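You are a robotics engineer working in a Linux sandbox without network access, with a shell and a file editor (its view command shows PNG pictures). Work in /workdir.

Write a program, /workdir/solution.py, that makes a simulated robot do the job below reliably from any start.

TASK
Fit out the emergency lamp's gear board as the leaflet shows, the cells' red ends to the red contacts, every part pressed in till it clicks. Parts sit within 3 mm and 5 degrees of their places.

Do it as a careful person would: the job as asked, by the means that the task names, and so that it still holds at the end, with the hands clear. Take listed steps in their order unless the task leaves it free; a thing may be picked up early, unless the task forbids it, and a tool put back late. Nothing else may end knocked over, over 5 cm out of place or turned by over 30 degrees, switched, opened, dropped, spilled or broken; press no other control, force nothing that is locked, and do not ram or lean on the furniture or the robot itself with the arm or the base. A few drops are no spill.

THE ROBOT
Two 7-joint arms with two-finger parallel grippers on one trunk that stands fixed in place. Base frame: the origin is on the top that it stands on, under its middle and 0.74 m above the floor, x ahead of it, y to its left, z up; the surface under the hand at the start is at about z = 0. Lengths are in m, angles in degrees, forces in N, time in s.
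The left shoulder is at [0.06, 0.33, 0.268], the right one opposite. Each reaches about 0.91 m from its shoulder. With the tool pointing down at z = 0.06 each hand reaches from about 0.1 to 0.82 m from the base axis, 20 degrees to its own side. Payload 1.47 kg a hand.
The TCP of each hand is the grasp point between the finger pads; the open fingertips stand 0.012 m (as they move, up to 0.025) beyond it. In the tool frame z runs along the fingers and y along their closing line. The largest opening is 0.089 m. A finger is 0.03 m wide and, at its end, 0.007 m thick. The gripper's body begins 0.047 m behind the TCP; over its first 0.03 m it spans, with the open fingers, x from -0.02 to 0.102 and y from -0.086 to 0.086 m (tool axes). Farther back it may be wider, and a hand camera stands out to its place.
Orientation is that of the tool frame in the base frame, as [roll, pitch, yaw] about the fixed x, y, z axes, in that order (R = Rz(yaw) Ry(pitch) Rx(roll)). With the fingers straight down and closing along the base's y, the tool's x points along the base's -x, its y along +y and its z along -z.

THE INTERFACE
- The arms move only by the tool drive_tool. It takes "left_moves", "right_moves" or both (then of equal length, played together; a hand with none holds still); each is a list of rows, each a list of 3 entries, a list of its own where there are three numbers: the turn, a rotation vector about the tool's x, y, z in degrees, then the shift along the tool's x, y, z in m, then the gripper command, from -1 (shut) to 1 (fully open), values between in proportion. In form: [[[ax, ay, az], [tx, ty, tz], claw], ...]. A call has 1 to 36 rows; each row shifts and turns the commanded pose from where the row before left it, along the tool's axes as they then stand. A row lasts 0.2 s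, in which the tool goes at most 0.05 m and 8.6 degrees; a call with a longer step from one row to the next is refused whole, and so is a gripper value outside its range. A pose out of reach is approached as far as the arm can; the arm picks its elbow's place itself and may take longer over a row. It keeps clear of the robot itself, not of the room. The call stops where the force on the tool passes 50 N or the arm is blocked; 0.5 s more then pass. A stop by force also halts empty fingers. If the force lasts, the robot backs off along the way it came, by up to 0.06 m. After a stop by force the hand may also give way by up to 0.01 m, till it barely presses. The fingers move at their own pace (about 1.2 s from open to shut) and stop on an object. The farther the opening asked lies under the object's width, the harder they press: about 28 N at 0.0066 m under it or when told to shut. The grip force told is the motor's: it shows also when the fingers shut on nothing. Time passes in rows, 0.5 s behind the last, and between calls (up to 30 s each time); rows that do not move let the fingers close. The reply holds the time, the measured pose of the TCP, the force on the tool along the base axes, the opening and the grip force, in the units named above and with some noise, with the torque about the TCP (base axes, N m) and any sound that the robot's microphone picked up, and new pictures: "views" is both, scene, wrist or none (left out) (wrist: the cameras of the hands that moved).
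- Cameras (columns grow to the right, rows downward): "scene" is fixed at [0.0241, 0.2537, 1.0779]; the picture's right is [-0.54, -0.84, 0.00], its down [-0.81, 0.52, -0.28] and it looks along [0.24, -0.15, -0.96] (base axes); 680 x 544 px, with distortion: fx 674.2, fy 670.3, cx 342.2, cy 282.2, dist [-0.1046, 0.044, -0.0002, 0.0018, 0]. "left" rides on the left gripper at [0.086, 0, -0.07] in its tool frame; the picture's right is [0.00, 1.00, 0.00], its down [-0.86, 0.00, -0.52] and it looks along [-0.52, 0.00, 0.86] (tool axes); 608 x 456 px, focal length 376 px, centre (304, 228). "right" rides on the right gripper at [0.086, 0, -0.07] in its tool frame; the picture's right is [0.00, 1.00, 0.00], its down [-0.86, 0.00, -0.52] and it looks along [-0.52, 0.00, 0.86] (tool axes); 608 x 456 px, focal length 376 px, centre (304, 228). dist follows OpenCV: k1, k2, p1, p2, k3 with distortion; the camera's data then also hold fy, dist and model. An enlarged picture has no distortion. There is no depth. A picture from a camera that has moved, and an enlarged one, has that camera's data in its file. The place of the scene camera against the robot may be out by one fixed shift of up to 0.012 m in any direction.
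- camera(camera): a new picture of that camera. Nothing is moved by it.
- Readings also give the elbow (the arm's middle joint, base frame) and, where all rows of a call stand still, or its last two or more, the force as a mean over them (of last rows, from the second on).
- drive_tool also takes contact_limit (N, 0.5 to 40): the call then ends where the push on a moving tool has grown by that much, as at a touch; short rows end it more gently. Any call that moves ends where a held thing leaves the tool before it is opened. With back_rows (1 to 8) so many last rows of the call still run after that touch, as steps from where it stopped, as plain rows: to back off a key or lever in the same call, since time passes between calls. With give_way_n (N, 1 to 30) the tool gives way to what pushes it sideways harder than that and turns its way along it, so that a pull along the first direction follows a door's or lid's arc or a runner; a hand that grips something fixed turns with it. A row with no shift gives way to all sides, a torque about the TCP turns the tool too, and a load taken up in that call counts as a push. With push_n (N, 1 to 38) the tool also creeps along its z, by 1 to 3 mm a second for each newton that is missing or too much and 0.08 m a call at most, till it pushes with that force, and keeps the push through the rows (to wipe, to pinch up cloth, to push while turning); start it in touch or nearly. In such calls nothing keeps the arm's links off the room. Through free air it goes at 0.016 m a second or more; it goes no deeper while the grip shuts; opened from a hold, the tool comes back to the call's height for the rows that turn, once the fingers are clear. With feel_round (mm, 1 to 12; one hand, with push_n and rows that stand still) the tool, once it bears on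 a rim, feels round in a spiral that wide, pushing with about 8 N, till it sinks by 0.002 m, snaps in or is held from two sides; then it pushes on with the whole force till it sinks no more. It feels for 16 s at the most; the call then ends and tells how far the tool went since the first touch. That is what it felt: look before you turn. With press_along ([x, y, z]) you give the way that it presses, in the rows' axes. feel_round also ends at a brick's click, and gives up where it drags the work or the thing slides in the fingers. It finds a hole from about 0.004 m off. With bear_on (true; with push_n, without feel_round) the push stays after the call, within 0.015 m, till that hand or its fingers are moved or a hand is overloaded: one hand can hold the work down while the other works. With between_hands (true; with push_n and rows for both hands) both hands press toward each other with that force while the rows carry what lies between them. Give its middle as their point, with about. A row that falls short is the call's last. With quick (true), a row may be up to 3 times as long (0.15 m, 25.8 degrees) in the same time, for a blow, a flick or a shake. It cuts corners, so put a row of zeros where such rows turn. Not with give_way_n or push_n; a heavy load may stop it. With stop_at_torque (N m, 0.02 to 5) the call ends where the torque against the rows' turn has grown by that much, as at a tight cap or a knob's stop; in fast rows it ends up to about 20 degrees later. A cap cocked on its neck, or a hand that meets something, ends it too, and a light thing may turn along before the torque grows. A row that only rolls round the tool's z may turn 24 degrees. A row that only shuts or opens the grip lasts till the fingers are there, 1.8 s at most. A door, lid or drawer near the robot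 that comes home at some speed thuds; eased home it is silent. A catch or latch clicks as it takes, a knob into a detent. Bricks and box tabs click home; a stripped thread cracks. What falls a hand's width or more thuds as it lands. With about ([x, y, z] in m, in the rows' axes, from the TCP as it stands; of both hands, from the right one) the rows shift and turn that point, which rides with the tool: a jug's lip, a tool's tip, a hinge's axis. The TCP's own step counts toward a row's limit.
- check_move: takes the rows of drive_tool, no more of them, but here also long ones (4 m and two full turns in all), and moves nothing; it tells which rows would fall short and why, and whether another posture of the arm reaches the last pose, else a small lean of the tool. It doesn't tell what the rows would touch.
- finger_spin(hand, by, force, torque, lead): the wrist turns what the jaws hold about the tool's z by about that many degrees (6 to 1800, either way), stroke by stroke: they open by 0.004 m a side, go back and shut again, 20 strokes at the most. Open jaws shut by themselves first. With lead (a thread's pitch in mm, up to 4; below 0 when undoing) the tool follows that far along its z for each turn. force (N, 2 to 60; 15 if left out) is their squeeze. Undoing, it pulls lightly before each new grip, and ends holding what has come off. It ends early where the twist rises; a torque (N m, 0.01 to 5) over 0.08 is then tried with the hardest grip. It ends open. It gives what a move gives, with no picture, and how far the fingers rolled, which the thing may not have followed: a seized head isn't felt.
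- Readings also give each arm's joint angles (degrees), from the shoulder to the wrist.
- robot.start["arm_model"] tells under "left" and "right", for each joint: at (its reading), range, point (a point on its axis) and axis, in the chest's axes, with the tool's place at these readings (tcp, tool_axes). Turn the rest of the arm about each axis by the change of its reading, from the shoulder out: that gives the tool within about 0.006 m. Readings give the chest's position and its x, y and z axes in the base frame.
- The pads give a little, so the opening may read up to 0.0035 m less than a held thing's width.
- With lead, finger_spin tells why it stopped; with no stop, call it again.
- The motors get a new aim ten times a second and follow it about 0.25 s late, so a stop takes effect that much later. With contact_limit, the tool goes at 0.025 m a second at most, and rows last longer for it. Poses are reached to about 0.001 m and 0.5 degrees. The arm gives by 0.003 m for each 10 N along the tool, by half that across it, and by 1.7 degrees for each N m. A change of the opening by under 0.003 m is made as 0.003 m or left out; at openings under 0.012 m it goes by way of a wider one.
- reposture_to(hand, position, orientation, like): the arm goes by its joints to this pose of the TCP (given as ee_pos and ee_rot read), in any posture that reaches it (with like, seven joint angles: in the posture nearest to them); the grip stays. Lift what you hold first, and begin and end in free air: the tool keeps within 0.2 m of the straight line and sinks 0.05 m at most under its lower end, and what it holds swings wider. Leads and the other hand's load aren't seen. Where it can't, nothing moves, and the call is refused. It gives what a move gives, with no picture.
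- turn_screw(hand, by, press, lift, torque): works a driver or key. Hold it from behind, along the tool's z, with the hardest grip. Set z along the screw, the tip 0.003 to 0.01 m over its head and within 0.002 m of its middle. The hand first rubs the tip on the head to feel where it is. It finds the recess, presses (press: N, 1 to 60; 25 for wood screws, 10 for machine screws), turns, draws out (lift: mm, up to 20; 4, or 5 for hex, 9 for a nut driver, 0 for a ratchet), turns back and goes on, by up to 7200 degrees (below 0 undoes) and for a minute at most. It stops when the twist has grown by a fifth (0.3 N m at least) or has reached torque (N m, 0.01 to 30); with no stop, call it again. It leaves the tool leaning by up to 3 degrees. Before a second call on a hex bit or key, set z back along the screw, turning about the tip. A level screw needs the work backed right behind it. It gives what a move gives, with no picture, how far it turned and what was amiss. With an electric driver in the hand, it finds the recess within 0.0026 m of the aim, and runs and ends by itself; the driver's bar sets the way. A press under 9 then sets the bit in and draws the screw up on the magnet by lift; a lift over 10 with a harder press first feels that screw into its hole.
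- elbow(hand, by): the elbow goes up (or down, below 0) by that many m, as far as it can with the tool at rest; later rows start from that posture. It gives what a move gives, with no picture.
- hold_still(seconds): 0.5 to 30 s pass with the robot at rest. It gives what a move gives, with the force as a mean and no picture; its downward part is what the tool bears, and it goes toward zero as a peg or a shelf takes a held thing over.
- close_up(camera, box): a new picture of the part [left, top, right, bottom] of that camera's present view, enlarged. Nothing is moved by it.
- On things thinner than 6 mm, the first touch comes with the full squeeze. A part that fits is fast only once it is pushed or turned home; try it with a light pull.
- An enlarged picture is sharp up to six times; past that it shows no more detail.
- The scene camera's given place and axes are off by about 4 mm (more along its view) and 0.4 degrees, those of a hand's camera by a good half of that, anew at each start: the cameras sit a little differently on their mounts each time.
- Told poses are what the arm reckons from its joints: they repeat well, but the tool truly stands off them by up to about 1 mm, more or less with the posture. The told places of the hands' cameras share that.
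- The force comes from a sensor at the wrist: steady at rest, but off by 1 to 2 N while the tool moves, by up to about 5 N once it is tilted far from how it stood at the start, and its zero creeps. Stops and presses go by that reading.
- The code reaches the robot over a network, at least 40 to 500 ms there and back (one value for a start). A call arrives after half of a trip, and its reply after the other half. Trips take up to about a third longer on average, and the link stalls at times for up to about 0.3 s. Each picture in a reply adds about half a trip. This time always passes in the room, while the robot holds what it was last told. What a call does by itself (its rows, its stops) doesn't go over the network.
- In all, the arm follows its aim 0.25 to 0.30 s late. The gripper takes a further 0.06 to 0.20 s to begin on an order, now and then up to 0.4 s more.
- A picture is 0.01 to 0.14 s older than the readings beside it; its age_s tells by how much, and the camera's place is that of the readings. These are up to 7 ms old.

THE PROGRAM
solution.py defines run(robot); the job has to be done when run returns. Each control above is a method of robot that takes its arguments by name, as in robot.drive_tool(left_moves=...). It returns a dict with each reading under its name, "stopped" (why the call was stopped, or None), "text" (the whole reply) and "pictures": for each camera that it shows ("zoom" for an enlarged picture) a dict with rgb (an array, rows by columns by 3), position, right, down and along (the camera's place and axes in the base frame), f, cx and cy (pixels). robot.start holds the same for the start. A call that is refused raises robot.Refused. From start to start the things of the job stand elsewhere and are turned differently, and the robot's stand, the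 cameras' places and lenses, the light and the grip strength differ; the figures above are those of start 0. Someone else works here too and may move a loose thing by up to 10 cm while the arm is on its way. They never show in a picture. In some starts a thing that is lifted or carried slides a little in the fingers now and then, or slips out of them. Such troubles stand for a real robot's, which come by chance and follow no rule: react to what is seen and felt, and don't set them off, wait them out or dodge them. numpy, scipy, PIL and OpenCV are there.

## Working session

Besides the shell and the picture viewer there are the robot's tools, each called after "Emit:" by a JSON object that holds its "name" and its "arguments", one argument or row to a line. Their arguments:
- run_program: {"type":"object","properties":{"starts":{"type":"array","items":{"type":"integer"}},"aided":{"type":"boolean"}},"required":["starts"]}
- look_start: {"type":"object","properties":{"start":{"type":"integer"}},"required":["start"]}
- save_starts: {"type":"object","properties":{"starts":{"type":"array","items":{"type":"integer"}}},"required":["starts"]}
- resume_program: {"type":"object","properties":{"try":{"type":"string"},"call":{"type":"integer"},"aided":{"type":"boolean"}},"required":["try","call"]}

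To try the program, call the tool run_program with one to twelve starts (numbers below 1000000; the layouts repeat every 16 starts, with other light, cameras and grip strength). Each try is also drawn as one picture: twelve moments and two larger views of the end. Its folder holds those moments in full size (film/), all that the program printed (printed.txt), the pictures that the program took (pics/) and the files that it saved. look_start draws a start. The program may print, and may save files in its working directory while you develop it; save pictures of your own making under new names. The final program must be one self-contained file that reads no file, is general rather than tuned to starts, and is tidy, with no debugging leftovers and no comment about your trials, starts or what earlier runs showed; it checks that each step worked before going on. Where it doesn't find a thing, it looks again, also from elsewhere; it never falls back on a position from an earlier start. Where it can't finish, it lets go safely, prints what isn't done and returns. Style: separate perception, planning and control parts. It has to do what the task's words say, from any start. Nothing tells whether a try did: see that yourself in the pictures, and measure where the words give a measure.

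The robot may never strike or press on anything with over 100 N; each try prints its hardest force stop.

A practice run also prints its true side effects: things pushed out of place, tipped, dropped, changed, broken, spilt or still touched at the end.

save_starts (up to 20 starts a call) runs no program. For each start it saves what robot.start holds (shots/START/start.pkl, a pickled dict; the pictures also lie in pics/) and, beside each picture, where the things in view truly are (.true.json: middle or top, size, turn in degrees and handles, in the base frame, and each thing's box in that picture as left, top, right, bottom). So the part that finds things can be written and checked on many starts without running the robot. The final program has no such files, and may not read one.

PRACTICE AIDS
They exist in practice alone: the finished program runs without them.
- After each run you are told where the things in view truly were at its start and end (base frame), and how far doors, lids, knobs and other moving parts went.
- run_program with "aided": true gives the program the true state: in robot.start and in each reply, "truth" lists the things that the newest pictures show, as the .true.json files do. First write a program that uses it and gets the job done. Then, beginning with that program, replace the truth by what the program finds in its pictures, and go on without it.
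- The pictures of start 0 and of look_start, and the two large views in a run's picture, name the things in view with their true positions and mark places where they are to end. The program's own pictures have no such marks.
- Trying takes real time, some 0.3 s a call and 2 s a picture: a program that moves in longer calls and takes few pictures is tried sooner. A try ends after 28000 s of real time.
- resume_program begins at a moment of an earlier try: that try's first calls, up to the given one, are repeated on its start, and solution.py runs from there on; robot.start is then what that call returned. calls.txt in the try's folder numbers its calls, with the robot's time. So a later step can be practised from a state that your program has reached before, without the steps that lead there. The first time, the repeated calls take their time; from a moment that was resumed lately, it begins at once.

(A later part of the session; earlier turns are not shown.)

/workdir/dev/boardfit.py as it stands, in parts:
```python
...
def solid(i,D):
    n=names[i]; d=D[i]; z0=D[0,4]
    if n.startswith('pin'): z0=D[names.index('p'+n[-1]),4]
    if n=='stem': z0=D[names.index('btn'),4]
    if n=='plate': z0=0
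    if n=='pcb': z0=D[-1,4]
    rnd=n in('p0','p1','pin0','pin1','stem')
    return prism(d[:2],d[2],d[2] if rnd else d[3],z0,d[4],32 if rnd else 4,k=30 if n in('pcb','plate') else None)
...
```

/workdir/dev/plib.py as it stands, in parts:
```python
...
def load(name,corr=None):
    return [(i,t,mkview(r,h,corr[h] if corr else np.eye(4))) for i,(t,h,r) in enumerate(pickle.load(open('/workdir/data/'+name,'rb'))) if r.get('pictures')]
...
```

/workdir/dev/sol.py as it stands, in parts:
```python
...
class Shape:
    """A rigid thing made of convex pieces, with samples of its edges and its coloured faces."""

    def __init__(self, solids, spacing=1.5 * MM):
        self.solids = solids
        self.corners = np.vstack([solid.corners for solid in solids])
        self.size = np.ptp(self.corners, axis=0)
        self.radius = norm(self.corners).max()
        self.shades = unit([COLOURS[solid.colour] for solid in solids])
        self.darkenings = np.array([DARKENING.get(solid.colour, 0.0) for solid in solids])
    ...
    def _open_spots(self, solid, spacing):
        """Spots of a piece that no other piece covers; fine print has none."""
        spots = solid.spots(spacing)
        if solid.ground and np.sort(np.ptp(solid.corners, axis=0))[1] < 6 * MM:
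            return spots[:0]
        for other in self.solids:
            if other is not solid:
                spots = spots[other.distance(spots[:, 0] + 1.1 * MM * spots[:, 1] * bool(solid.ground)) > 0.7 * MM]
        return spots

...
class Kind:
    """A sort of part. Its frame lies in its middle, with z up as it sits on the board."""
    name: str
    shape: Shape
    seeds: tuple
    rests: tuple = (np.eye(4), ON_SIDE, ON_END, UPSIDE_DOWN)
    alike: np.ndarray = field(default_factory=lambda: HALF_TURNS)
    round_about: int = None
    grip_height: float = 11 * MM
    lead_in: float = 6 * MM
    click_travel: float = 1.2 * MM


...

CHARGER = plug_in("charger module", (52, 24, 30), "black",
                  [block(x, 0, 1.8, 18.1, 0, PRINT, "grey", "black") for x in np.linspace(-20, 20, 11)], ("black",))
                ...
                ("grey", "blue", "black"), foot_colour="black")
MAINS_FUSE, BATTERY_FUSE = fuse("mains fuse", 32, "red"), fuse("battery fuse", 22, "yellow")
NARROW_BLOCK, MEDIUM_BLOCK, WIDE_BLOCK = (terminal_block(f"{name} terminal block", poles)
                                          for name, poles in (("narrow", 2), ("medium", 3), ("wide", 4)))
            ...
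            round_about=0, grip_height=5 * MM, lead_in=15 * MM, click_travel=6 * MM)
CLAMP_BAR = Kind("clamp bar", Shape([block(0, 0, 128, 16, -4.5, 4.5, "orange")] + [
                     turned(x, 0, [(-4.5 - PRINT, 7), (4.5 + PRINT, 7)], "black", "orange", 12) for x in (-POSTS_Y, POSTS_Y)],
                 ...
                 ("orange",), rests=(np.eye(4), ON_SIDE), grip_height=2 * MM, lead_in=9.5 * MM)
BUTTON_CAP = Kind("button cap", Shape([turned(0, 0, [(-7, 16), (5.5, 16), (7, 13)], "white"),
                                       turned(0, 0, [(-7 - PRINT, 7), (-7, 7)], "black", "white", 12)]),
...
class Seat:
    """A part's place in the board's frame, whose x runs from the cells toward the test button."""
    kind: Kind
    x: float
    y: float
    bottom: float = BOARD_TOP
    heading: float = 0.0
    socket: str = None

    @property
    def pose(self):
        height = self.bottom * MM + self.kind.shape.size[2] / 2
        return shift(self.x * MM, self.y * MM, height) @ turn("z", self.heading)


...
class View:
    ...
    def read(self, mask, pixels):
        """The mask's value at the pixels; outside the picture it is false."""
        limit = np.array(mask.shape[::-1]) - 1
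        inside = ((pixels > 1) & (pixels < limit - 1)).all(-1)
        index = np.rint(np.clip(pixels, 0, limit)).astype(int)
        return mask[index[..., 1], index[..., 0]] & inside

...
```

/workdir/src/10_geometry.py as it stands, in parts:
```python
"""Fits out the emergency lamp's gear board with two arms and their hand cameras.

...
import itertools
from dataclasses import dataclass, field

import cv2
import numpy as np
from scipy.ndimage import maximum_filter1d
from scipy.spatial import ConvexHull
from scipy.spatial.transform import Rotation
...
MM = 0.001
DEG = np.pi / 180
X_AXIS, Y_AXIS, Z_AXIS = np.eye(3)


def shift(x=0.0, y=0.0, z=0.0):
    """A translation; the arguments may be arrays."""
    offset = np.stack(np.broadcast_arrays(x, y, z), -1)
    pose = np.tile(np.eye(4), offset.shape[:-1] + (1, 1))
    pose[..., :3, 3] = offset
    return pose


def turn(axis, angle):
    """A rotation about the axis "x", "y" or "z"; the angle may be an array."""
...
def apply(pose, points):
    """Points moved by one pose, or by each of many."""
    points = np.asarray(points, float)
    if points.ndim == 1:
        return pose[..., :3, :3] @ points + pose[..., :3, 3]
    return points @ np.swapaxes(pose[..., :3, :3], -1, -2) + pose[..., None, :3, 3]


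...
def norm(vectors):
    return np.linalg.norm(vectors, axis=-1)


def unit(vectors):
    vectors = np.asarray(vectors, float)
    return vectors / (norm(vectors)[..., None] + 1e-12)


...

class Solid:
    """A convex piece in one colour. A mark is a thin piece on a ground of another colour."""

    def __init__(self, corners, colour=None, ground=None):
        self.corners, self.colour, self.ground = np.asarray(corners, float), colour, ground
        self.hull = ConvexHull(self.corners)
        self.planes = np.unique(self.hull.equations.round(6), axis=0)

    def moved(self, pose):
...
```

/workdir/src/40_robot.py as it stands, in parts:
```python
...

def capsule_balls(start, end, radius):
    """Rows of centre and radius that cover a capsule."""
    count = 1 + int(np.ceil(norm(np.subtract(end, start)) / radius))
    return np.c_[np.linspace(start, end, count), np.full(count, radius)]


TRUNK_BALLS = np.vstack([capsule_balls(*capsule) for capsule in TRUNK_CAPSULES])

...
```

View /workdir/pics/a.png

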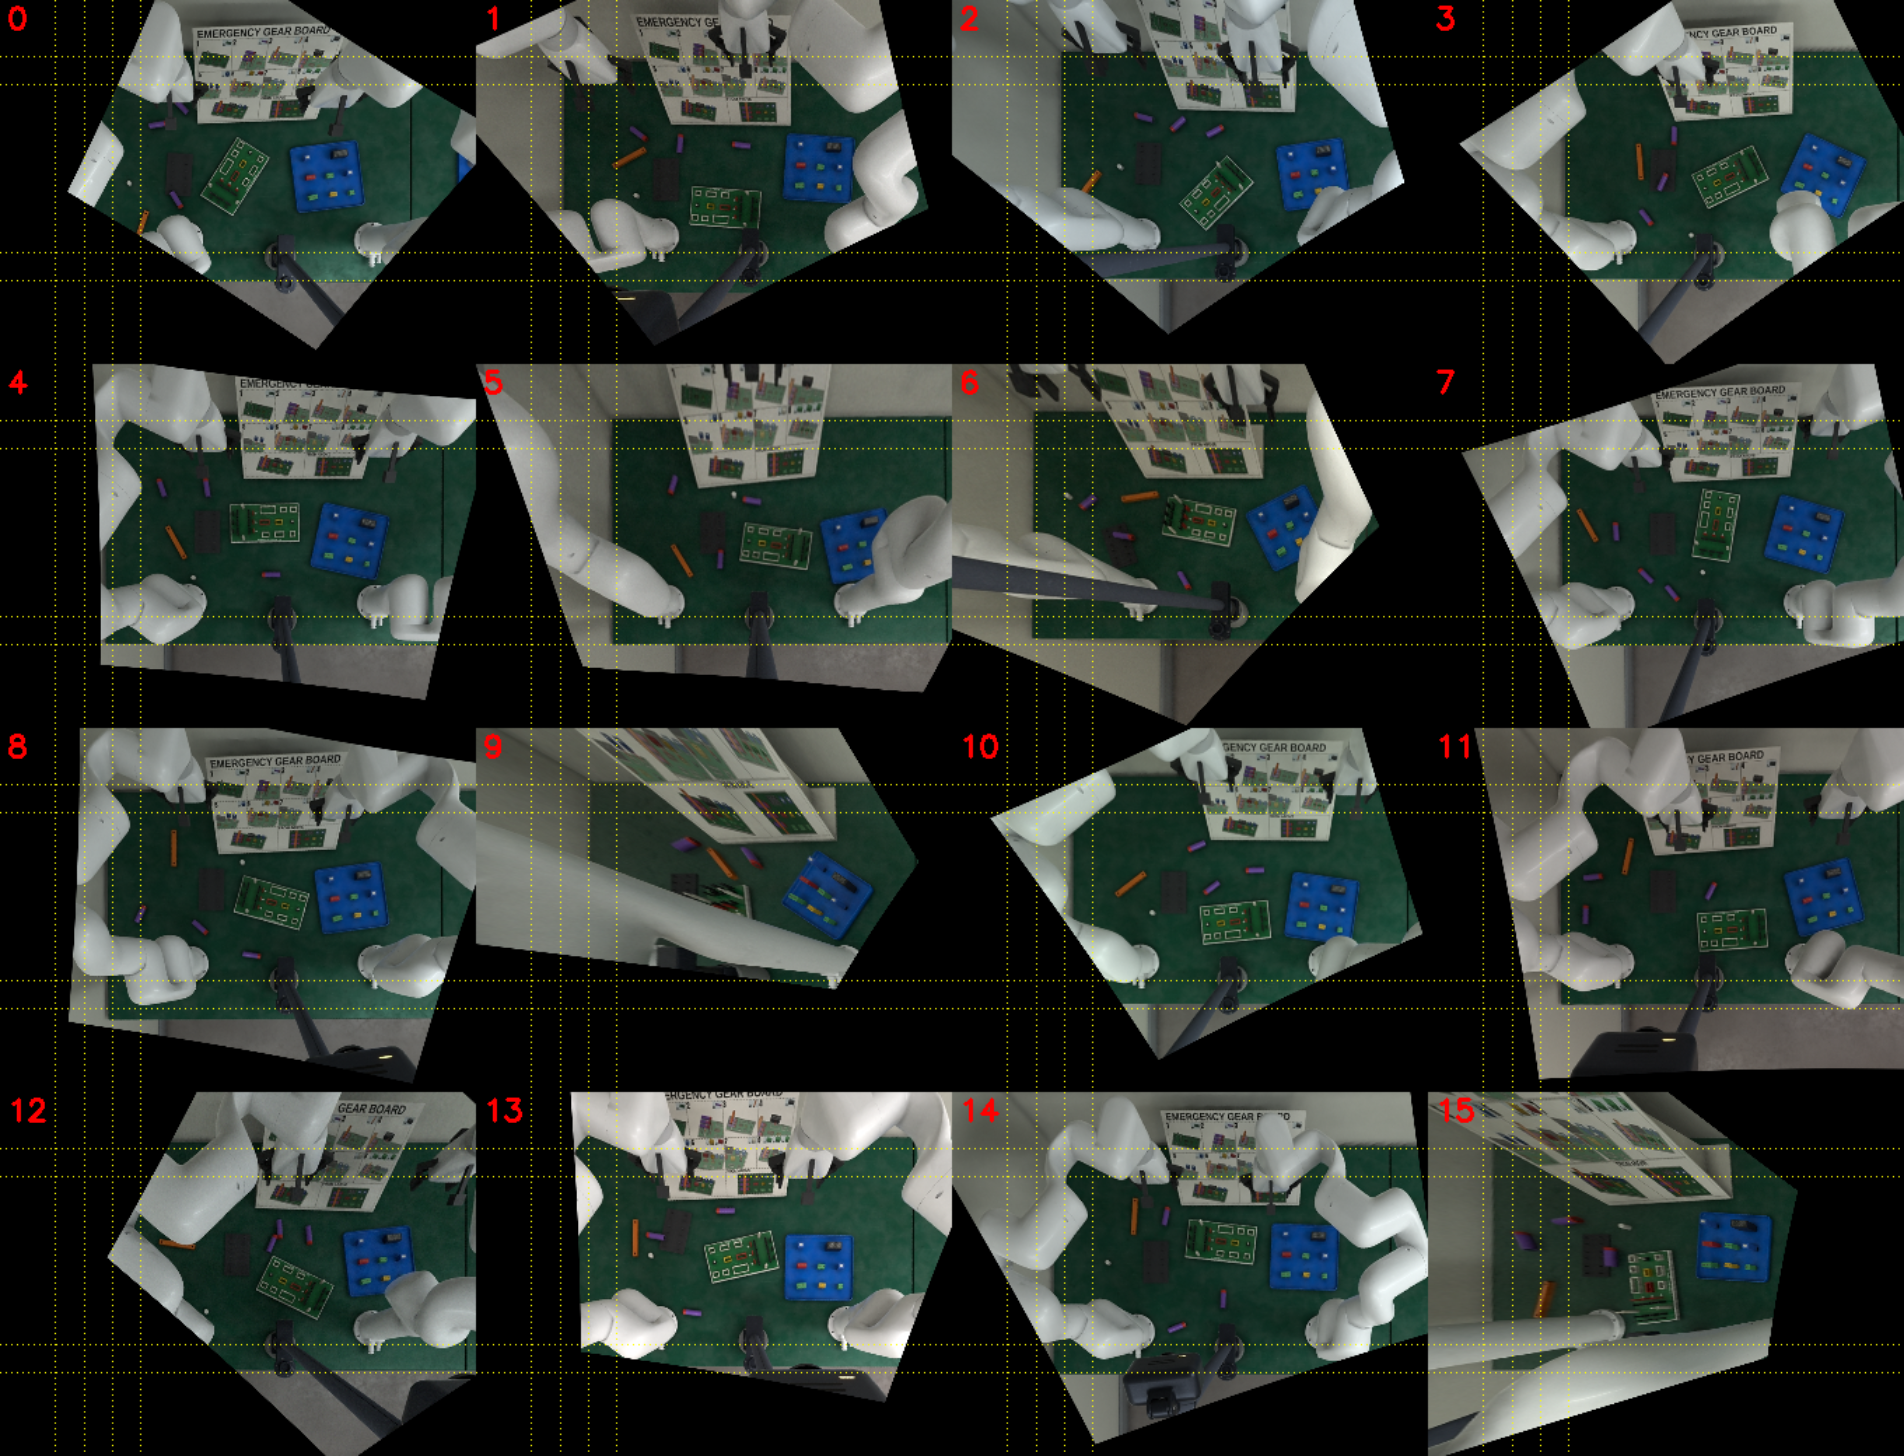

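```bash
cd /workdir; python - <<'E'
s=open('src/10_geometry.py').read()
s=s[:s.index("class Solid:")]
s=s.replace("from dataclasses import dataclass, field\n","from dataclasses import dataclass, field, replace\nfrom functools import lru_cache\n")
s=s.replace("from scipy.ndimage import maximum_filter1d\n","from scipy import ndimage\n")
s=s.replace("X_AXIS, Y_AXIS, Z_AXIS = np.eye(3)\n","")
s+='''def circle(count):
    """So many angles, spread evenly round a full turn."""
    return np.arange(count) * 2 * np.pi / count


class Solid:
    """A convex piece in one colour; a print is a piece with next to no thickness."""

    def __init__(self, corners, colour=None):
        self.corners, self.colour = np.asarray(corners, float), colour
        self.hull = ConvexHull(self.corners)
        self.planes = np.unique(self.hull.equations.round(6), axis=0)
        self.thickness, self.breadth, _ = np.sort(np.ptp(self.corners, axis=0))
        self.is_print = self.thickness < 0.2 * MM

    def moved(self, pose):
        return Solid(apply(pose, self.corners), self.colour)

    def distance(self, points):
        """Signed distance of points from the piece, taken a little short near its corners."""
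        return (points @ self.planes[:, :3].T + self.planes[:, 3]).max(-1)

    def entry(self, eye, points, inset=0.0):
        """Where rays from the eye enter the piece, as a share of the way to each point; infinite if they miss."""
        slope = (points - eye) @ self.planes[:, :3].T + 1e-12
        crossing = -(self.planes[:, :3] @ eye + self.planes[:, 3] + inset) / slope
        enters, leaves = np.where(slope < 0, crossing, 0).max(-1), np.where(slope > 0, crossing, np.inf).min(-1)
        return np.where(enters < leaves, enters, np.inf)

    def edges(self, spacing):
        """Along all edges, rows of point, direction and the two faces' normals, each as long as its face is wide."""
        rows = []
        for face, neighbours in enumerate(self.hull.neighbors):
            for k, other in enumerate(neighbours):
                normals = self.hull.equations[[face, other], :3]
                if face < other and normals[0] @ normals[1] < 0.9999:
                    start, end = self.corners[np.delete(self.hull.simplices[face], k)]
                    on_face = np.abs(normals @ (self.corners - start).T) < 1e-7
                    widths = (on_face * norm(np.cross(self.corners - start, unit(end - start)))).max(1)
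                    count = int(round(norm(end - start) / spacing + 0.3))
                    rows += [[start + (end - start) * (i + 0.5) / count, unit(end - start), *normals * widths[:, None]]
                             for i in range(count)]
        return np.reshape(rows, (-1, 4, 3))

    def spots(self, spacing):
        """Rows of point and normal, spread evenly over the faces."""
        faces = self.corners[self.hull.simplices]
        area = np.cumsum(norm(np.cross(faces[:, 1] - faces[:, 0], faces[:, 2] - faces[:, 0])) / 2)
        chosen = np.searchsorted(area, np.arange(0.5, area[-1] / spacing ** 2) * spacing ** 2)
        shares = np.random.default_rng(0).dirichlet([1, 1, 1], len(chosen))
        return np.stack([np.einsum("nk,nki->ni", shares, faces[chosen]), self.hull.equations[chosen, :3]], 1)


def block(x, y, length, width, bottom, top, colour=None, bevel=0.0):
    """A box, with its measures in millimetres."""
    half = np.array([length, width, top - bottom]) / 2 - bevel * (1 - np.eye(3))
    corners = (np.array(list(itertools.product((-1, 1), repeat=3)))[:, None] * half).reshape(-1, 3)
    return Solid(np.unique(corners + [x, y, (top + bottom) / 2], axis=0) * MM, colour)


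def turned(x, y, profile, colour=None, facets=24):
    """An upright round piece with a profile of (height, diameter) pairs, in millimetres."""
    corners = [[x + d / 2 * np.cos(a), y + d / 2 * np.sin(a), z] for z, d in profile for a in circle(facets)]
    return Solid(np.array(corners) * MM, colour)


def capsule_balls(start, end, radius):
    """Rows of centre and radius that cover a capsule."""
    count = 1 + int(np.ceil(norm(np.subtract(end, start)) / radius))
    return np.c_[np.linspace(start, end, count), np.full(count, radius)]


'''
open('src/10_geometry.py','w').write(s)
s=open('src/40_robot.py').read()
a=s.index("def capsule_balls"); b=s.index("TRUNK_BALLS =")
s=s[:a].rstrip('\n')+'\n'+s[b:]
open('src/40_robot.py','w').write(s)
E
cat > src/20_product.py <<'E'
# =============================================================================
# The product: the parts, the board, and the leaflet's steps
# =============================================================================

COLOURS = {
    "purple": (135, 80, 180), "red": (205, 45, 40), "orange": (230, 120, 40), "yellow": (225, 180, 35),
    "blue": (40, 85, 175), "mint": (95, 190, 110), "green": (35, 100, 50),
    "white": (200, 198, 185), "grey": (160, 160, 152), "black": (40, 40, 42),
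}
# How far a drop in brightness, besides a change of tint, tells that a piece of this colour ends.
DARKENING = {"white": 0.06, "grey": 0.4, "black": -0.15}
TRAY_COLOUR = "blue"

# Measures of the product, in millimetres.
PRINT, BOARD_TOP, POST_TOP = 0.05, 11.0, 33.8
CELLS_X, CELL_ROWS, POSTS_Y, BUTTON_X = -75, (31, -31, 0), (-55, 55), 97

UPRIGHT, ON_SIDE, ON_END, UPSIDE_DOWN = np.eye(4), turn("x", np.pi / 2), turn("y", np.pi / 2), turn("x", np.pi)


class Shape:
    """A rigid thing made of convex pieces, with samples of its edges and its coloured faces."""

    def __init__(self, solids, spacing=1.5 * MM):
        self.solids = solids
        self.bodies = [solid for solid in solids if not solid.is_print]
        self.corners = np.vstack([solid.corners for solid in self.bodies])
        self.size = np.ptp(self.corners, axis=0)
        self.radius = norm(self.corners).max()

        edges = [solid.edges(spacing) for solid in solids]
        self.edges = np.vstack(edges)
        self.edge_outward = unit(unit(self.edges[:, 2:]).sum(1))
        self.edge_owner = np.repeat(np.arange(len(solids)), [len(rows) for rows in edges])
        self.edge_colours = np.array([solid.colour for solid in solids])[self.edge_owner]
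        self.edge_breadths = np.array([solid.breadth for solid in solids])[self.edge_owner]
        self.edge_shades = unit([COLOURS[colour] for colour in self.edge_colours])
        self.edge_darkenings = np.array([DARKENING.get(colour, 0.0) for colour in self.edge_colours])

        spots = [self._open_spots(solid, 2 * spacing) for solid in solids]
        self.spots, self.spot_area = np.vstack(spots), (2 * spacing) ** 2
        self.spot_colours = np.repeat([solid.colour for solid in solids], [len(rows) for rows in spots])

    def _open_spots(self, solid, spacing):
        """Spots of a piece that no other piece covers; fine print has none."""
        spots = solid.spots(spacing)
        if solid.is_print and solid.breadth < 6 * MM:
            return spots[:0]
        for other in self.solids:
            if other is not solid:
                spots = spots[other.distance(spots[:, 0] + 1.1 * MM * solid.is_print * spots[:, 1]) > 0.7 * MM]
        return spots

    def distance(self, points):
        return np.min([solid.distance(points) for solid in self.bodies], 0)


@dataclass(eq=False)
class Kind:
    """A sort of part. Its frame lies in its middle, with z up as it sits on the board."""
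    name: str
    shape: Shape
    seeds: tuple                     # the colours by which it is first noticed
    rests: tuple = (UPRIGHT, ON_SIDE, ON_END, UPSIDE_DOWN)
    alike: np.ndarray = field(default_factory=lambda: turn("z", circle(2)))  # turns that leave it looking the same
    round_about: int = None          # the axis of a round part
    grip_height: float = 10 * MM     # of the fingertips over its bottom
    lead_in: float = 6 * MM          # how high over its seat it may first meet the board
    guided_from: float = 2.8 * MM    # from this height down it can only go home


def plug_in(name, size, colour, prints, seeds, foot_colour=None):
    """A body on a narrower plug foot; the prints are given with the top at height zero."""
    length, width, height = size
    body = block(0, 0, length, width, 6 - height / 2, height / 2, colour, bevel=0.55)
    foot = block(0, 0, length - 4, width - 4, -height / 2, 6.5 - height / 2, foot_colour or colour, bevel=0.5)
    return Kind(name, Shape([body, foot] + [solid.moved(shift(z=height / 2 * MM)) for solid in prints]), seeds)


def disc(x, z, diameter, colour):
    return turned(x, 0, [(z - PRINT, diameter), (z + PRINT, diameter)], colour, facets=12)


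def fuse(name, length, colour):
    ends = [block(side * (length / 2 - 5), 0, 3.1, 4.1, 0, PRINT, "grey") for side in (-1, 1)]
    return plug_in(name, (length, 14, 23), colour, ends + [block(0, 0, length - 13, 1.2, 0, PRINT, "grey")], (colour,))


def terminal_block(name, poles):
    places = (np.arange(poles) - (poles - 1) / 2) * 7.5
    screws = [disc(x, 0, 5.35, "grey") for x in places]
    holes = [block(x, side * 8, 4, 2 * PRINT, -11.4, -6.4, "black") for x in places for side in (-1, 1)]
    return plug_in(f"{name} terminal block", (8 * poles, 16, 22), "mint", screws + holes, ("mint",))


CELL = Kind("cell",
            Shape([turned(0, 0, [(-32.5, 16.6), (-31.8, 18), (21, 18)], "purple").moved(ON_END),
                   turned(0, 0, [(21, 18), (31, 18), (31.7, 16.6)], "red").moved(ON_END)]),
            ("purple", "red"), rests=(UPRIGHT,), alike=turn("x", np.array([0, -12, 12]) * DEG), round_about=0,
            grip_height=4 * MM, lead_in=14 * MM, guided_from=8.5 * MM)
CLAMP_BAR = Kind("clamp bar",
                 Shape([block(0, 0, 128, 16, -4.5, 4.5, "orange")]
                       + [disc(x, z, 7.1, "black") for x in POSTS_Y for z in (-4.5, 4.5)], spacing=2 * MM),
                 ("orange",), rests=(UPRIGHT, ON_SIDE), grip_height=2.5 * MM, lead_in=9.5 * MM, guided_from=5 * MM)
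CHARGER = plug_in("charger module", (52, 24, 30), "black",
                  [block(x, 0, 1.8, 18.1, 0, PRINT, "grey") for x in range(-20, 21, 4)], ("black",))
RELAY = plug_in("relay", (20, 17, 30), "blue", [block(0, 0, 11.2, 8.2, 0, PRINT, "grey")],
                ("grey", "blue", "black"), foot_colour="black")
MAINS_FUSE, BATTERY_FUSE = fuse("mains fuse", 32, "red"), fuse("battery fuse", 22, "yellow")
BUTTON_CAP = Kind("button cap",
                  Shape([turned(0, 0, [(-7, 16), (5.3, 16), (6.8, 13)], "white"), disc(0, -7, 7, "black")]),
                  ("white",), rests=(UPRIGHT, ON_SIDE, UPSIDE_DOWN), alike=turn("z", circle(12)), round_about=2,
                  grip_height=3 * MM, lead_in=8 * MM, guided_from=4.5 * MM)
NARROW_BLOCK, MEDIUM_BLOCK, WIDE_BLOCK = terminal_block("narrow", 2), terminal_block("medium", 3), terminal_block("wide", 4)
KINDS = (CELL, CLAMP_BAR, CHARGER, RELAY, MAINS_FUSE, BATTERY_FUSE, BUTTON_CAP, MEDIUM_BLOCK, WIDE_BLOCK, NARROW_BLOCK)


@dataclass(eq=False)
class Seat:
    """A part's place in the board's frame, whose x runs from the cells toward the test button."""
    kind: Kind
    x: float
    y: float
    bottom: float = BOARD_TOP
    heading: float = 0.0
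    socket: str = None

    @property
    def pose(self):
        height = self.bottom * MM + self.kind.shape.size[2] / 2
        return shift(self.x * MM, self.y * MM, height) @ turn("z", self.heading)


# The leaflet's steps in their order. A cell's red end is its +x end, and so it meets the red contact.
SEATS = [Seat(CELL, CELLS_X, y, bottom=15) for y in CELL_ROWS] + [
    Seat(CLAMP_BAR, CELLS_X, 0, bottom=POST_TOP, heading=np.pi / 2),
    Seat(CHARGER, 12, 43, socket="white"),
    Seat(RELAY, 66, 43, socket="white"),
    Seat(RELAY, 102, 43, socket="white"),
    Seat(MAINS_FUSE, 0, 0, socket="red"),
    Seat(BATTERY_FUSE, 50, 0, socket="yellow"),
    Seat(BUTTON_CAP, BUTTON_X, 0, bottom=17),
    Seat(MEDIUM_BLOCK, 2, -43, socket="white"),
    Seat(WIDE_BLOCK, 51, -43, socket="white"),
    Seat(NARROW_BLOCK, 97, -43, socket="white"),
]


def board_solids():
    """The bare board: plate, circuit board, sockets, cell contacts and clips, posts, and the button."""
    solids = [block(0, 0, 244, 136, 1.2, 9.4, "white", bevel=1), block(0, 0, 236, 128, 9.4, BOARD_TOP, "green")]
    for seat in SEATS:
        if seat.socket:
            length, width = seat.kind.shape.size[:2] / MM + 3
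            solids.append(block(seat.x, seat.y, length, width, BOARD_TOP, 17.1, seat.socket))
    for y in CELL_ROWS:
        solids += [block(CELLS_X + side * 35.4, y, 3.7, 12, BOARD_TOP, 29, colour)
                   for side, colour in ((1, "red"), (-1, "black"))]
        for x in (CELLS_X - 20, CELLS_X + 20):
            solids.append(block(x, y, 5.9, 24.6, BOARD_TOP, 15.2, "black"))
            solids += [block(x, y + side * 10.9, 5.9, 2.8, 15.2, 24.2, "black") for side in (-1, 1)]
    for y in POSTS_Y:
        solids.append(turned(CELLS_X, y, [(BOARD_TOP, 11.2), (POST_TOP, 11.2)], "white", facets=16))
        solids.append(turned(CELLS_X, y, [(POST_TOP, 6.3), (41.7, 6.3), (42.9, 3.9)], "white", facets=12))
    solids.append(block(BUTTON_X, 0, 11.8, 11.8, BOARD_TOP, 16.8, "black"))
    solids.append(turned(BUTTON_X, 0, [(16.8, 6.2), (24, 6.2), (25, 4.2)], "white", facets=12))
    return solids


BOARD = Kind("gear board", Shape(board_solids(), spacing=2.5 * MM), ("yellow",), rests=(UPRIGHT,))

# The leaflet leans back on its prop; its frame lies at the middle of its front edge.
LEAFLET_HALF_WIDTH = 0.21
LEAFLET = Solid([[x, side * LEAFLET_HALF_WIDTH, z]
                 for x, z in ((0, 0), (0.193, 0), (0.193, 0.265), (0.13, 0.265)) for side in (-1, 1)])


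E
python - <<'E'
import pickle
for s in range(16):
    d=pickle.load(open(f'/workdir/shots/{s}/start.pkl','rb')); print(s,d['pictures']['scene']['position'],d['chest position'],d['left_joint angles'],d['right_joint angles'])
L=pickle.load(open('/workdir/data/phys14.pkl','rb'))
for i,(t,h,r) in enumerate(L[:75]):
    if not r.get('pictures'): print(i,t,r[h+'_ee_pos'],r[h+'_joint angles'],r['stopped'])
print([k for k in L[5][2]])
E
```

```text
0 [0.0241 0.2537 1.0779] [0.0001, 0.0001, 0.268] [60.5, -40.7, -45.8, 128.9, -28.1, 83.1, -153.9] [37.8, -7.5, 3.6, 111.5, 0.3, 76.1, -139.0]
1 [-0.0813 -0.1286  1.0157] [-0.0001, -0.0001, 0.2679] [69.4, -49.1, -37.6, 125.7, -27.6, 96.0, -140.5] [28.0, 4.4, 9.2, 99.1, -0.7, 76.5, -142.6]
2 [-0.1821 -0.3025  0.9559] [-0.0001, 0.0, 0.268] [39.0, -18.1, -15.3, 122.9, -4.8, 74.6, -154.2] [61.3, -31.9, -24.5, 126.7, -12.8, 83.1, -138.2]
3 [ 0.0457 -0.2412  1.1357] [-0.0001, -0.0002, 0.268] [31.4, 11.2, 11.1, 86.0, -2.2, 83.1, -137.4] [-79.0, -15.1, -2.4, 113.1, -0.6, 82.0, 98.8]
4 [-0.0244  0.0332  1.0723] [0.0001, 0.0, 0.268] [38.6, -18.9, -15.2, 122.2, -5.1, 76.1, -154.5] [91.3, -46.9, -57.8, 125.9, -38.3, 85.1, -132.2]
5 [-0.0912 -0.0053  0.7763] [0.0, -0.0004, 0.268] [26.6, 7.2, 12.9, 90.1, -1.6, 82.8, -140.4] [-82.3, -14.1, -1.0, 127.4, -0.2, 66.7, 96.9]
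6 [-0.239  -0.3996  0.8714] [-0.0, 0.0, 0.2679] [37.1, -22.7, -15.5, 121.7, -5.8, 80.4, -156.3] [83.4, -20.1, -52.4, 124.7, -17.0, 68.8, -140.9]
7 [ 0.0368 -0.1166  1.108 ] [-0.0, 0.0001, 0.268] [40.0, -9.0, -12.4, 122.4, -2.1, 66.4, -151.5] [91.8, -30.2, -81.7, 114.4, -31.3, 73.1, -158.6]
8 [-0.0232  0.0933  1.0926] [0.0, -0.0001, 0.268] [78.5, -22.9, -62.7, 121.4, -21.6, 70.9, -154.9] [41.5, -7.3, -13.0, 121.9, -1.8, 65.2, -150.7]
9 [-0.039  -0.792   0.3621] [0.0001, -0.0001, 0.2681] [40.5, -7.1, -11.8, 120.3, -1.6, 66.7, -150.6] [77.9, -35.8, -47.7, 129.0, -26.3, 78.2, -138.1]
10 [ 0.0143 -0.1798  1.0677] [-0.0, -0.0, 0.2681] [15.2, 17.7, 24.0, 86.4, -7.3, 77.5, -140.3] [73.9, -27.0, -64.9, 117.7, -25.0, 75.7, -161.6]
11 [-0.0439 -0.095   1.1131] [0.0, -0.0001, 0.268] [32.5, -7.6, 8.4, 113.9, 1.2, 73.6, -139.5] [59.3, -43.5, -41.8, 127.4, -27.6, 88.1, -152.4]
12 [-0.0787  0.2084  1.027 ] [0.0, 0.0002, 0.268] [40.6, -8.1, 0.7, 110.2, 0.1, 77.9, -138.8] [-56.1, -28.7, 42.7, 133.9, 20.4, 69.2, 155.4]
13 [-0.072   0.0706  1.0391] [-0.0001, 0.0001, 0.2681] [37.2, -24.4, -16.9, 129.3, -7.2, 74.2, -156.5] [49.0, -17.0, -11.3, 120.6, -3.4, 76.2, -141.0]
14 [-0.1369 -0.1367  1.3568] [-0.0001, -0.0, 0.2679] [39.6, -15.4, -14.3, 119.8, -3.9, 75.3, -153.3] [83.5, -16.3, -52.7, 124.2, -14.1, 66.5, -142.3]
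15 [ 0.1799 -0.6683  0.4166] [-0.0001, 0.0001, 0.2679] [-50.3, -16.4, 21.6, 113.7, 6.1, 81.7, 149.6] [46.6, 7.3, 4.6, 92.1, -0.6, 80.6, -128.7]
0 rep [0.2996, -0.3605, 0.3495] [61.9, -64.7, -32.5, 131.4, -30.5, 106.8, -143.1] None
1 rep [0.4697, 0.2274, 0.098] [-40.2, 5.0, 54.2, 137.2, -6.2, 40.0, -173.3] None
2 grip [0.4697, 0.2275, 0.098] [-40.2, 4.9, 54.2, 137.2, -6.2, 40.0, -173.3] None
5 go [0.4703, 0.2283, 0.0281] [-32.4, 18.9, 44.1, 137.9, -26.0, 30.9, -159.1] None
6 settle [0.4703, 0.2285, 0.0281] [-32.4, 18.9, 44.1, 138.0, -26.0, 30.8, -159.1] None
7 settle [0.4692, 0.228, 0.0283] [-32.4, 18.7, 44.2, 138.1, -25.9, 30.7, -159.1] None
10 grip [0.4697, 0.2274, 0.0282] [-32.5, 19.1, 44.3, 137.6, -25.5, 31.4, -159.5] None
11 go [0.4698, 0.2278, 0.119] [-64.0, 2.0, 78.3, 136.0, -3.5, 43.8, -175.2] None
14 rep [0.3874, 0.1063, 0.1121] [24.4, -3.4, 10.0, 141.8, 0.7, 41.6, 117.6] None
15 go [0.3887, 0.1068, 0.0643] [24.1, 3.6, 9.9, 143.8, -0.7, 32.5, 118.8] None
16 settle [0.3877, 0.1065, 0.0643] [24.2, 3.7, 10.0, 143.6, -1.4, 33.1, 119.6] None
17 settle [0.3878, 0.1065, 0.0641] [24.2, 3.7, 10.0, 143.6, -1.4, 33.0, 119.1] None
20 touch [0.3879, 0.1068, 0.049] [24.1, 5.9, 9.8, 144.3, -1.6, 29.7, 119.0] stopped in row 7 (left hand): the force on the tool changed by as much as was asked; the commanded pose now lies on the row's line, as far along as the tool got
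23 push [0.3878, 0.1068, 0.049] [24.1, 5.9, 9.8, 144.3, -1.6, 29.7, 119.0] None
24 push [0.3879, 0.1068, 0.0485] [24.1, 6.0, 9.8, 144.3, -1.6, 29.6, 119.0] None
25 push [0.388, 0.1068, 0.048] [24.1, 6.2, 9.8, 144.3, -1.6, 29.4, 119.0] None
26 push [0.388, 0.1066, 0.0445] [24.1, 6.8, 9.8, 144.3, -1.9, 28.8, 119.2] None
27 push [0.3881, 0.1066, 0.043] [24.2, 7.0, 9.7, 144.3, -2.0, 28.6, 119.3] None
30 ease [0.3881, 0.1066, 0.043] [24.2, 7.0, 9.7, 144.3, -2.1, 28.6, 119.4] None
31 grip [0.3881, 0.1066, 0.0431] [24.3, 7.0, 9.7, 144.3, -2.2, 28.7, 119.8] None
32 go [0.3873, 0.1069, 0.1225] [24.0, -5.0, 10.2, 141.5, 1.4, 43.1, 117.2] None
35 rep [0.4707, 0.3402, 0.097] [58.7, 2.4, -60.1, 139.5, 3.4, 39.5, 173.0] None
36 grip [0.4707, 0.3397, 0.0969] [58.6, 2.4, -59.9, 139.5, 3.3, 39.5, 173.1] None
39 go [0.4717, 0.3409, 0.0263] [49.1, 18.6, -47.8, 140.1, 27.8, 30.1, 155.4] None
40 settle [0.4709, 0.3395, 0.0262] [49.4, 18.4, -47.9, 140.3, 27.7, 29.9, 155.6] None
41 settle [0.4715, 0.3399, 0.0276] [48.7, 18.2, -47.7, 140.0, 28.0, 30.7, 155.0] None
44 grip [0.4714, 0.3398, 0.0275] [48.7, 18.3, -47.7, 139.9, 28.0, 30.7, 155.0] None
45 go [0.4704, 0.3398, 0.1166] [88.2, 38.9, -93.8, 135.4, 47.3, 58.2, 140.7] None
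48 rep [0.3879, 0.1069, 0.1304] [31.0, -5.6, 3.2, 140.6, 0.6, 44.9, -152.1] None
49 go [0.3875, 0.1067, 0.0824] [30.9, 0.7, 3.3, 143.3, 0.1, 36.0, -151.7] None
50 settle [0.3889, 0.1068, 0.0828] [30.9, 1.0, 3.3, 142.7, -0.4, 36.7, -151.7] None
51 settle [0.3876, 0.1067, 0.0824] [30.9, 0.7, 3.3, 143.3, 0.1, 36.0, -151.7] None
54 touch [0.3881, 0.1063, 0.0624] [30.8, 3.9, 3.5, 143.8, -0.3, 32.3, -151.4] stopped in row 9 (left hand): the force on the tool changed by as much as was asked; the commanded pose now lies on the row's line, as far along as the tool got
57 push [0.3882, 0.1061, 0.0624] [30.8, 3.9, 3.5, 143.8, -0.4, 32.2, -151.4] None
58 push [0.3882, 0.106, 0.0623] [30.8, 3.8, 3.5, 144.0, -0.4, 31.9, -151.4] None
59 push [0.3884, 0.1059, 0.0622] [30.7, 3.9, 3.5, 143.9, -0.4, 31.9, -151.5] None
60 push [0.3885, 0.1063, 0.0611] [30.6, 4.0, 3.5, 143.9, -0.2, 31.9, -151.7] None
61 push [0.3885, 0.1063, 0.0611] [30.7, 4.1, 3.5, 143.8, -0.3, 32.0, -151.6] None
64 ease [0.3885, 0.1063, 0.0611] [30.7, 4.1, 3.5, 143.8, -0.4, 32.0, -151.5] None
65 grip [0.3883, 0.1063, 0.0609] [30.6, 4.1, 3.6, 143.8, -0.4, 32.0, -151.5] None
66 go [0.3865, 0.1071, 0.1359] [30.3, -6.7, 4.0, 140.8, 0.7, 45.6, -152.2] None
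69 rep [0.3054, 0.4333, 0.0991] [-24.4, -29.0, 1.9, 167.3, 1.3, 41.6, 156.2] None
70 grip [0.3055, 0.4332, 0.0991] [-24.4, -29.0, 1.9, 167.3, 1.3, 41.6, 156.2] None
73 go [0.3061, 0.4322, 0.0293] [-25.0, -11.7, 3.0, 169.9, 1.4, 22.0, 156.8] None
74 settle [0.3067, 0.4333, 0.0293] [-25.1, -11.5, 2.8, 169.7, 1.3, 22.0, 156.2] None
['stopped', 'text', 'time_s', 'left_ee_pos', 'left_ee_rot', 'left_contact_force', 'left_torque', 'left_gripper_width', 'left_gripper_force', 'left_joint angles', 'left_elbow', 'right_ee_pos', 'right_ee_rot', 'right_contact_force', 'right_torque', 'right_gripper_width', 'right_gripper_force', 'right_joint angles', 'right_elbow', "left joints allow a turn about the tool's z of", 'chest position', 'chest axes', 'truth', 'pictures']
```

```bash
cd /workdir && ls && ls src dev data && cat build.sh && cat src/10_geometry.py
```

```text
build.sh
data
dev
mont.py
pics
runs
shots
solution.py
src
start0
data:
board4.pkl
boardfit.pkl
fingers.pkl
he14.pkl
parts4.pkl
phys14.pkl
tray6.pkl

dev:
__pycache__
arm_ov.py
boardfit.py
cal_board.py
cal_parts.py
cal_parts2.py
calib.py
cols.py
fit0.py
he.py
ortho.py
plib.py
rect.py
show.py
sol.py
t1.py
t2.py
t3.py
t4.py
truths.py
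xlib.py

src:
10_geometry.py
20_product.py
30_perception.py
40_robot.py
#!/bin/bash
cd /workdir; cat src/*.py > dev/sol.py
if [ "$1" == "final" ]; then cp dev/sol.py solution.py; fi
"""Fits out the emergency lamp's gear board with two arms and their hand cameras.

The file has these parts: geometry helpers, the product as the leaflet shows it,
perception, planning, control, and the job that ties them together.
Lengths are in metres and angles in radians; a pose is a 4 x 4 matrix.
"""
import itertools
from dataclasses import dataclass, field, replace
from functools import lru_cache

import cv2
import numpy as np
from scipy import ndimage
from scipy.spatial import ConvexHull
from scipy.spatial.transform import Rotation

# =============================================================================
# Geometry
# =============================================================================

MM = 0.001
DEG = np.pi / 180


def shift(x=0.0, y=0.0, z=0.0):
    """A translation; the arguments may be arrays."""
    offset = np.stack(np.broadcast_arrays(x, y, z), -1)
    pose = np.tile(np.eye(4), offset.shape[:-1] + (1, 1))
    pose[..., :3, 3] = offset
    return pose


def turn(axis, angle):
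    """A rotation about the axis "x", "y" or "z"; the angle may be an array."""
    i, j = {"x": (1, 2), "y": (2, 0), "z": (0, 1)}[axis]
    pose = np.tile(np.eye(4), np.shape(angle) + (1, 1))
    pose[..., i, i] = pose[..., j, j] = np.cos(angle)
    pose[..., j, i] = np.sin(angle)
    pose[..., i, j] = -np.sin(angle)
    return pose


def make_pose(rotation, position):
    pose = shift(*position)
    pose[:3, :3] = rotation.as_matrix()
    return pose


def step_pose(step):
    """The pose for six numbers: a shift and a rotation vector."""
    return make_pose(Rotation.from_rotvec(step[3:]), step[:3])


def pose_step(pose):
    return np.r_[pose[:3, 3], Rotation.from_matrix(pose[:3, :3]).as_rotvec()]


def inverse(pose):
    return np.linalg.inv(pose)


def apply(pose, points):
    """Points moved by one pose, or by each of many."""
    points = np.asarray(points, float)
    if points.ndim == 1:
        return pose[..., :3, :3] @ points + pose[..., :3, 3]
    return points @ np.swapaxes(pose[..., :3, :3], -1, -2) + pose[..., None, :3, 3]


def place_of(pose):
    return pose[..., :3, 3]


def heading_of(pose):
    return np.arctan2(pose[1, 0], pose[0, 0])


def tilt_of(pose):
    return np.arccos(np.clip(pose[2, 2], -1, 1))


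def gap_between(first, second):
    """Distance and angle between two poses."""
    step = pose_step(inverse(first) @ second)
    return norm(step[:3]), norm(step[3:])


def raised(pose, height):
    return shift(z=height) @ pose


def norm(vectors):
    return np.linalg.norm(vectors, axis=-1)


def unit(vectors):
    vectors = np.asarray(vectors, float)
    return vectors / (norm(vectors)[..., None] + 1e-12)


def wrap(angle):
    return (angle + np.pi) % (2 * np.pi) - np.pi


def circle(count):
    """So many angles, spread evenly round a full turn."""
    return np.arange(count) * 2 * np.pi / count


class Solid:
    """A convex piece in one colour; a print is a piece with next to no thickness."""

    def __init__(self, corners, colour=None):
        self.corners, self.colour = np.asarray(corners, float), colour
        self.hull = ConvexHull(self.corners)
        self.planes = np.unique(self.hull.equations.round(6), axis=0)
        self.thickness, self.breadth, _ = np.sort(np.ptp(self.corners, axis=0))
        self.is_print = self.thickness < 0.2 * MM

    def moved(self, pose):
        return Solid(apply(pose, self.corners), self.colour)

    def distance(self, points):
        """Signed distance of points from the piece, taken a little short near its corners."""
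        return (points @ self.planes[:, :3].T + self.planes[:, 3]).max(-1)

    def entry(self, eye, points, inset=0.0):
        """Where rays from the eye enter the piece, as a share of the way to each point; infinite if they miss."""
        slope = (points - eye) @ self.planes[:, :3].T + 1e-12
        crossing = -(self.planes[:, :3] @ eye + self.planes[:, 3] + inset) / slope
        enters, leaves = np.where(slope < 0, crossing, 0).max(-1), np.where(slope > 0, crossing, np.inf).min(-1)
        return np.where(enters < leaves, enters, np.inf)

    def edges(self, spacing):
        """Along all edges, rows of point, direction and the two faces' normals, each as long as its face is wide."""
        rows = []
        for face, neighbours in enumerate(self.hull.neighbors):
            for k, other in enumerate(neighbours):
                normals = self.hull.equations[[face, other], :3]
                if face < other and normals[0] @ normals[1] < 0.9999:
                    start, end = self.corners[np.delete(self.hull.simplices[face], k)]
                    on_face = np.abs(normals @ (self.corners - start).T) < 1e-7
                    widths = (on_face * norm(np.cross(self.corners - start, unit(end - start)))).max(1)
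                    count = int(round(norm(end - start) / spacing + 0.3))
                    rows += [[start + (end - start) * (i + 0.5) / count, unit(end - start), *normals * widths[:, None]]
                             for i in range(count)]
        return np.reshape(rows, (-1, 4, 3))

    def spots(self, spacing):
        """Rows of point and normal, spread evenly over the faces."""
        faces = self.corners[self.hull.simplices]
        area = np.cumsum(norm(np.cross(faces[:, 1] - faces[:, 0], faces[:, 2] - faces[:, 0])) / 2)
        chosen = np.searchsorted(area, np.arange(0.5, area[-1] / spacing ** 2) * spacing ** 2)
        shares = np.random.default_rng(0).dirichlet([1, 1, 1], len(chosen))
        return np.stack([np.einsum("nk,nki->ni", shares, faces[chosen]), self.hull.equations[chosen, :3]], 1)


def block(x, y, length, width, bottom, top, colour=None, bevel=0.0):
    """A box, with its measures in millimetres."""
    half = np.array([length, width, top - bottom]) / 2 - bevel * (1 - np.eye(3))
    corners = (np.array(list(itertools.product((-1, 1), repeat=3)))[:, None] * half).reshape(-1, 3)
    return Solid(np.unique(corners + [x, y, (top + bottom) / 2], axis=0) * MM, colour)


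def turned(x, y, profile, colour=None, facets=24):
    """An upright round piece with a profile of (height, diameter) pairs, in millimetres."""
    corners = [[x + d / 2 * np.cos(a), y + d / 2 * np.sin(a), z] for z, d in profile for a in circle(facets)]
    return Solid(np.array(corners) * MM, colour)


def capsule_balls(start, end, radius):
    """Rows of centre and radius that cover a capsule."""
    count = 1 + int(np.ceil(norm(np.subtract(end, start)) / radius))
    return np.c_[np.linspace(start, end, count), np.full(count, radius)]
```

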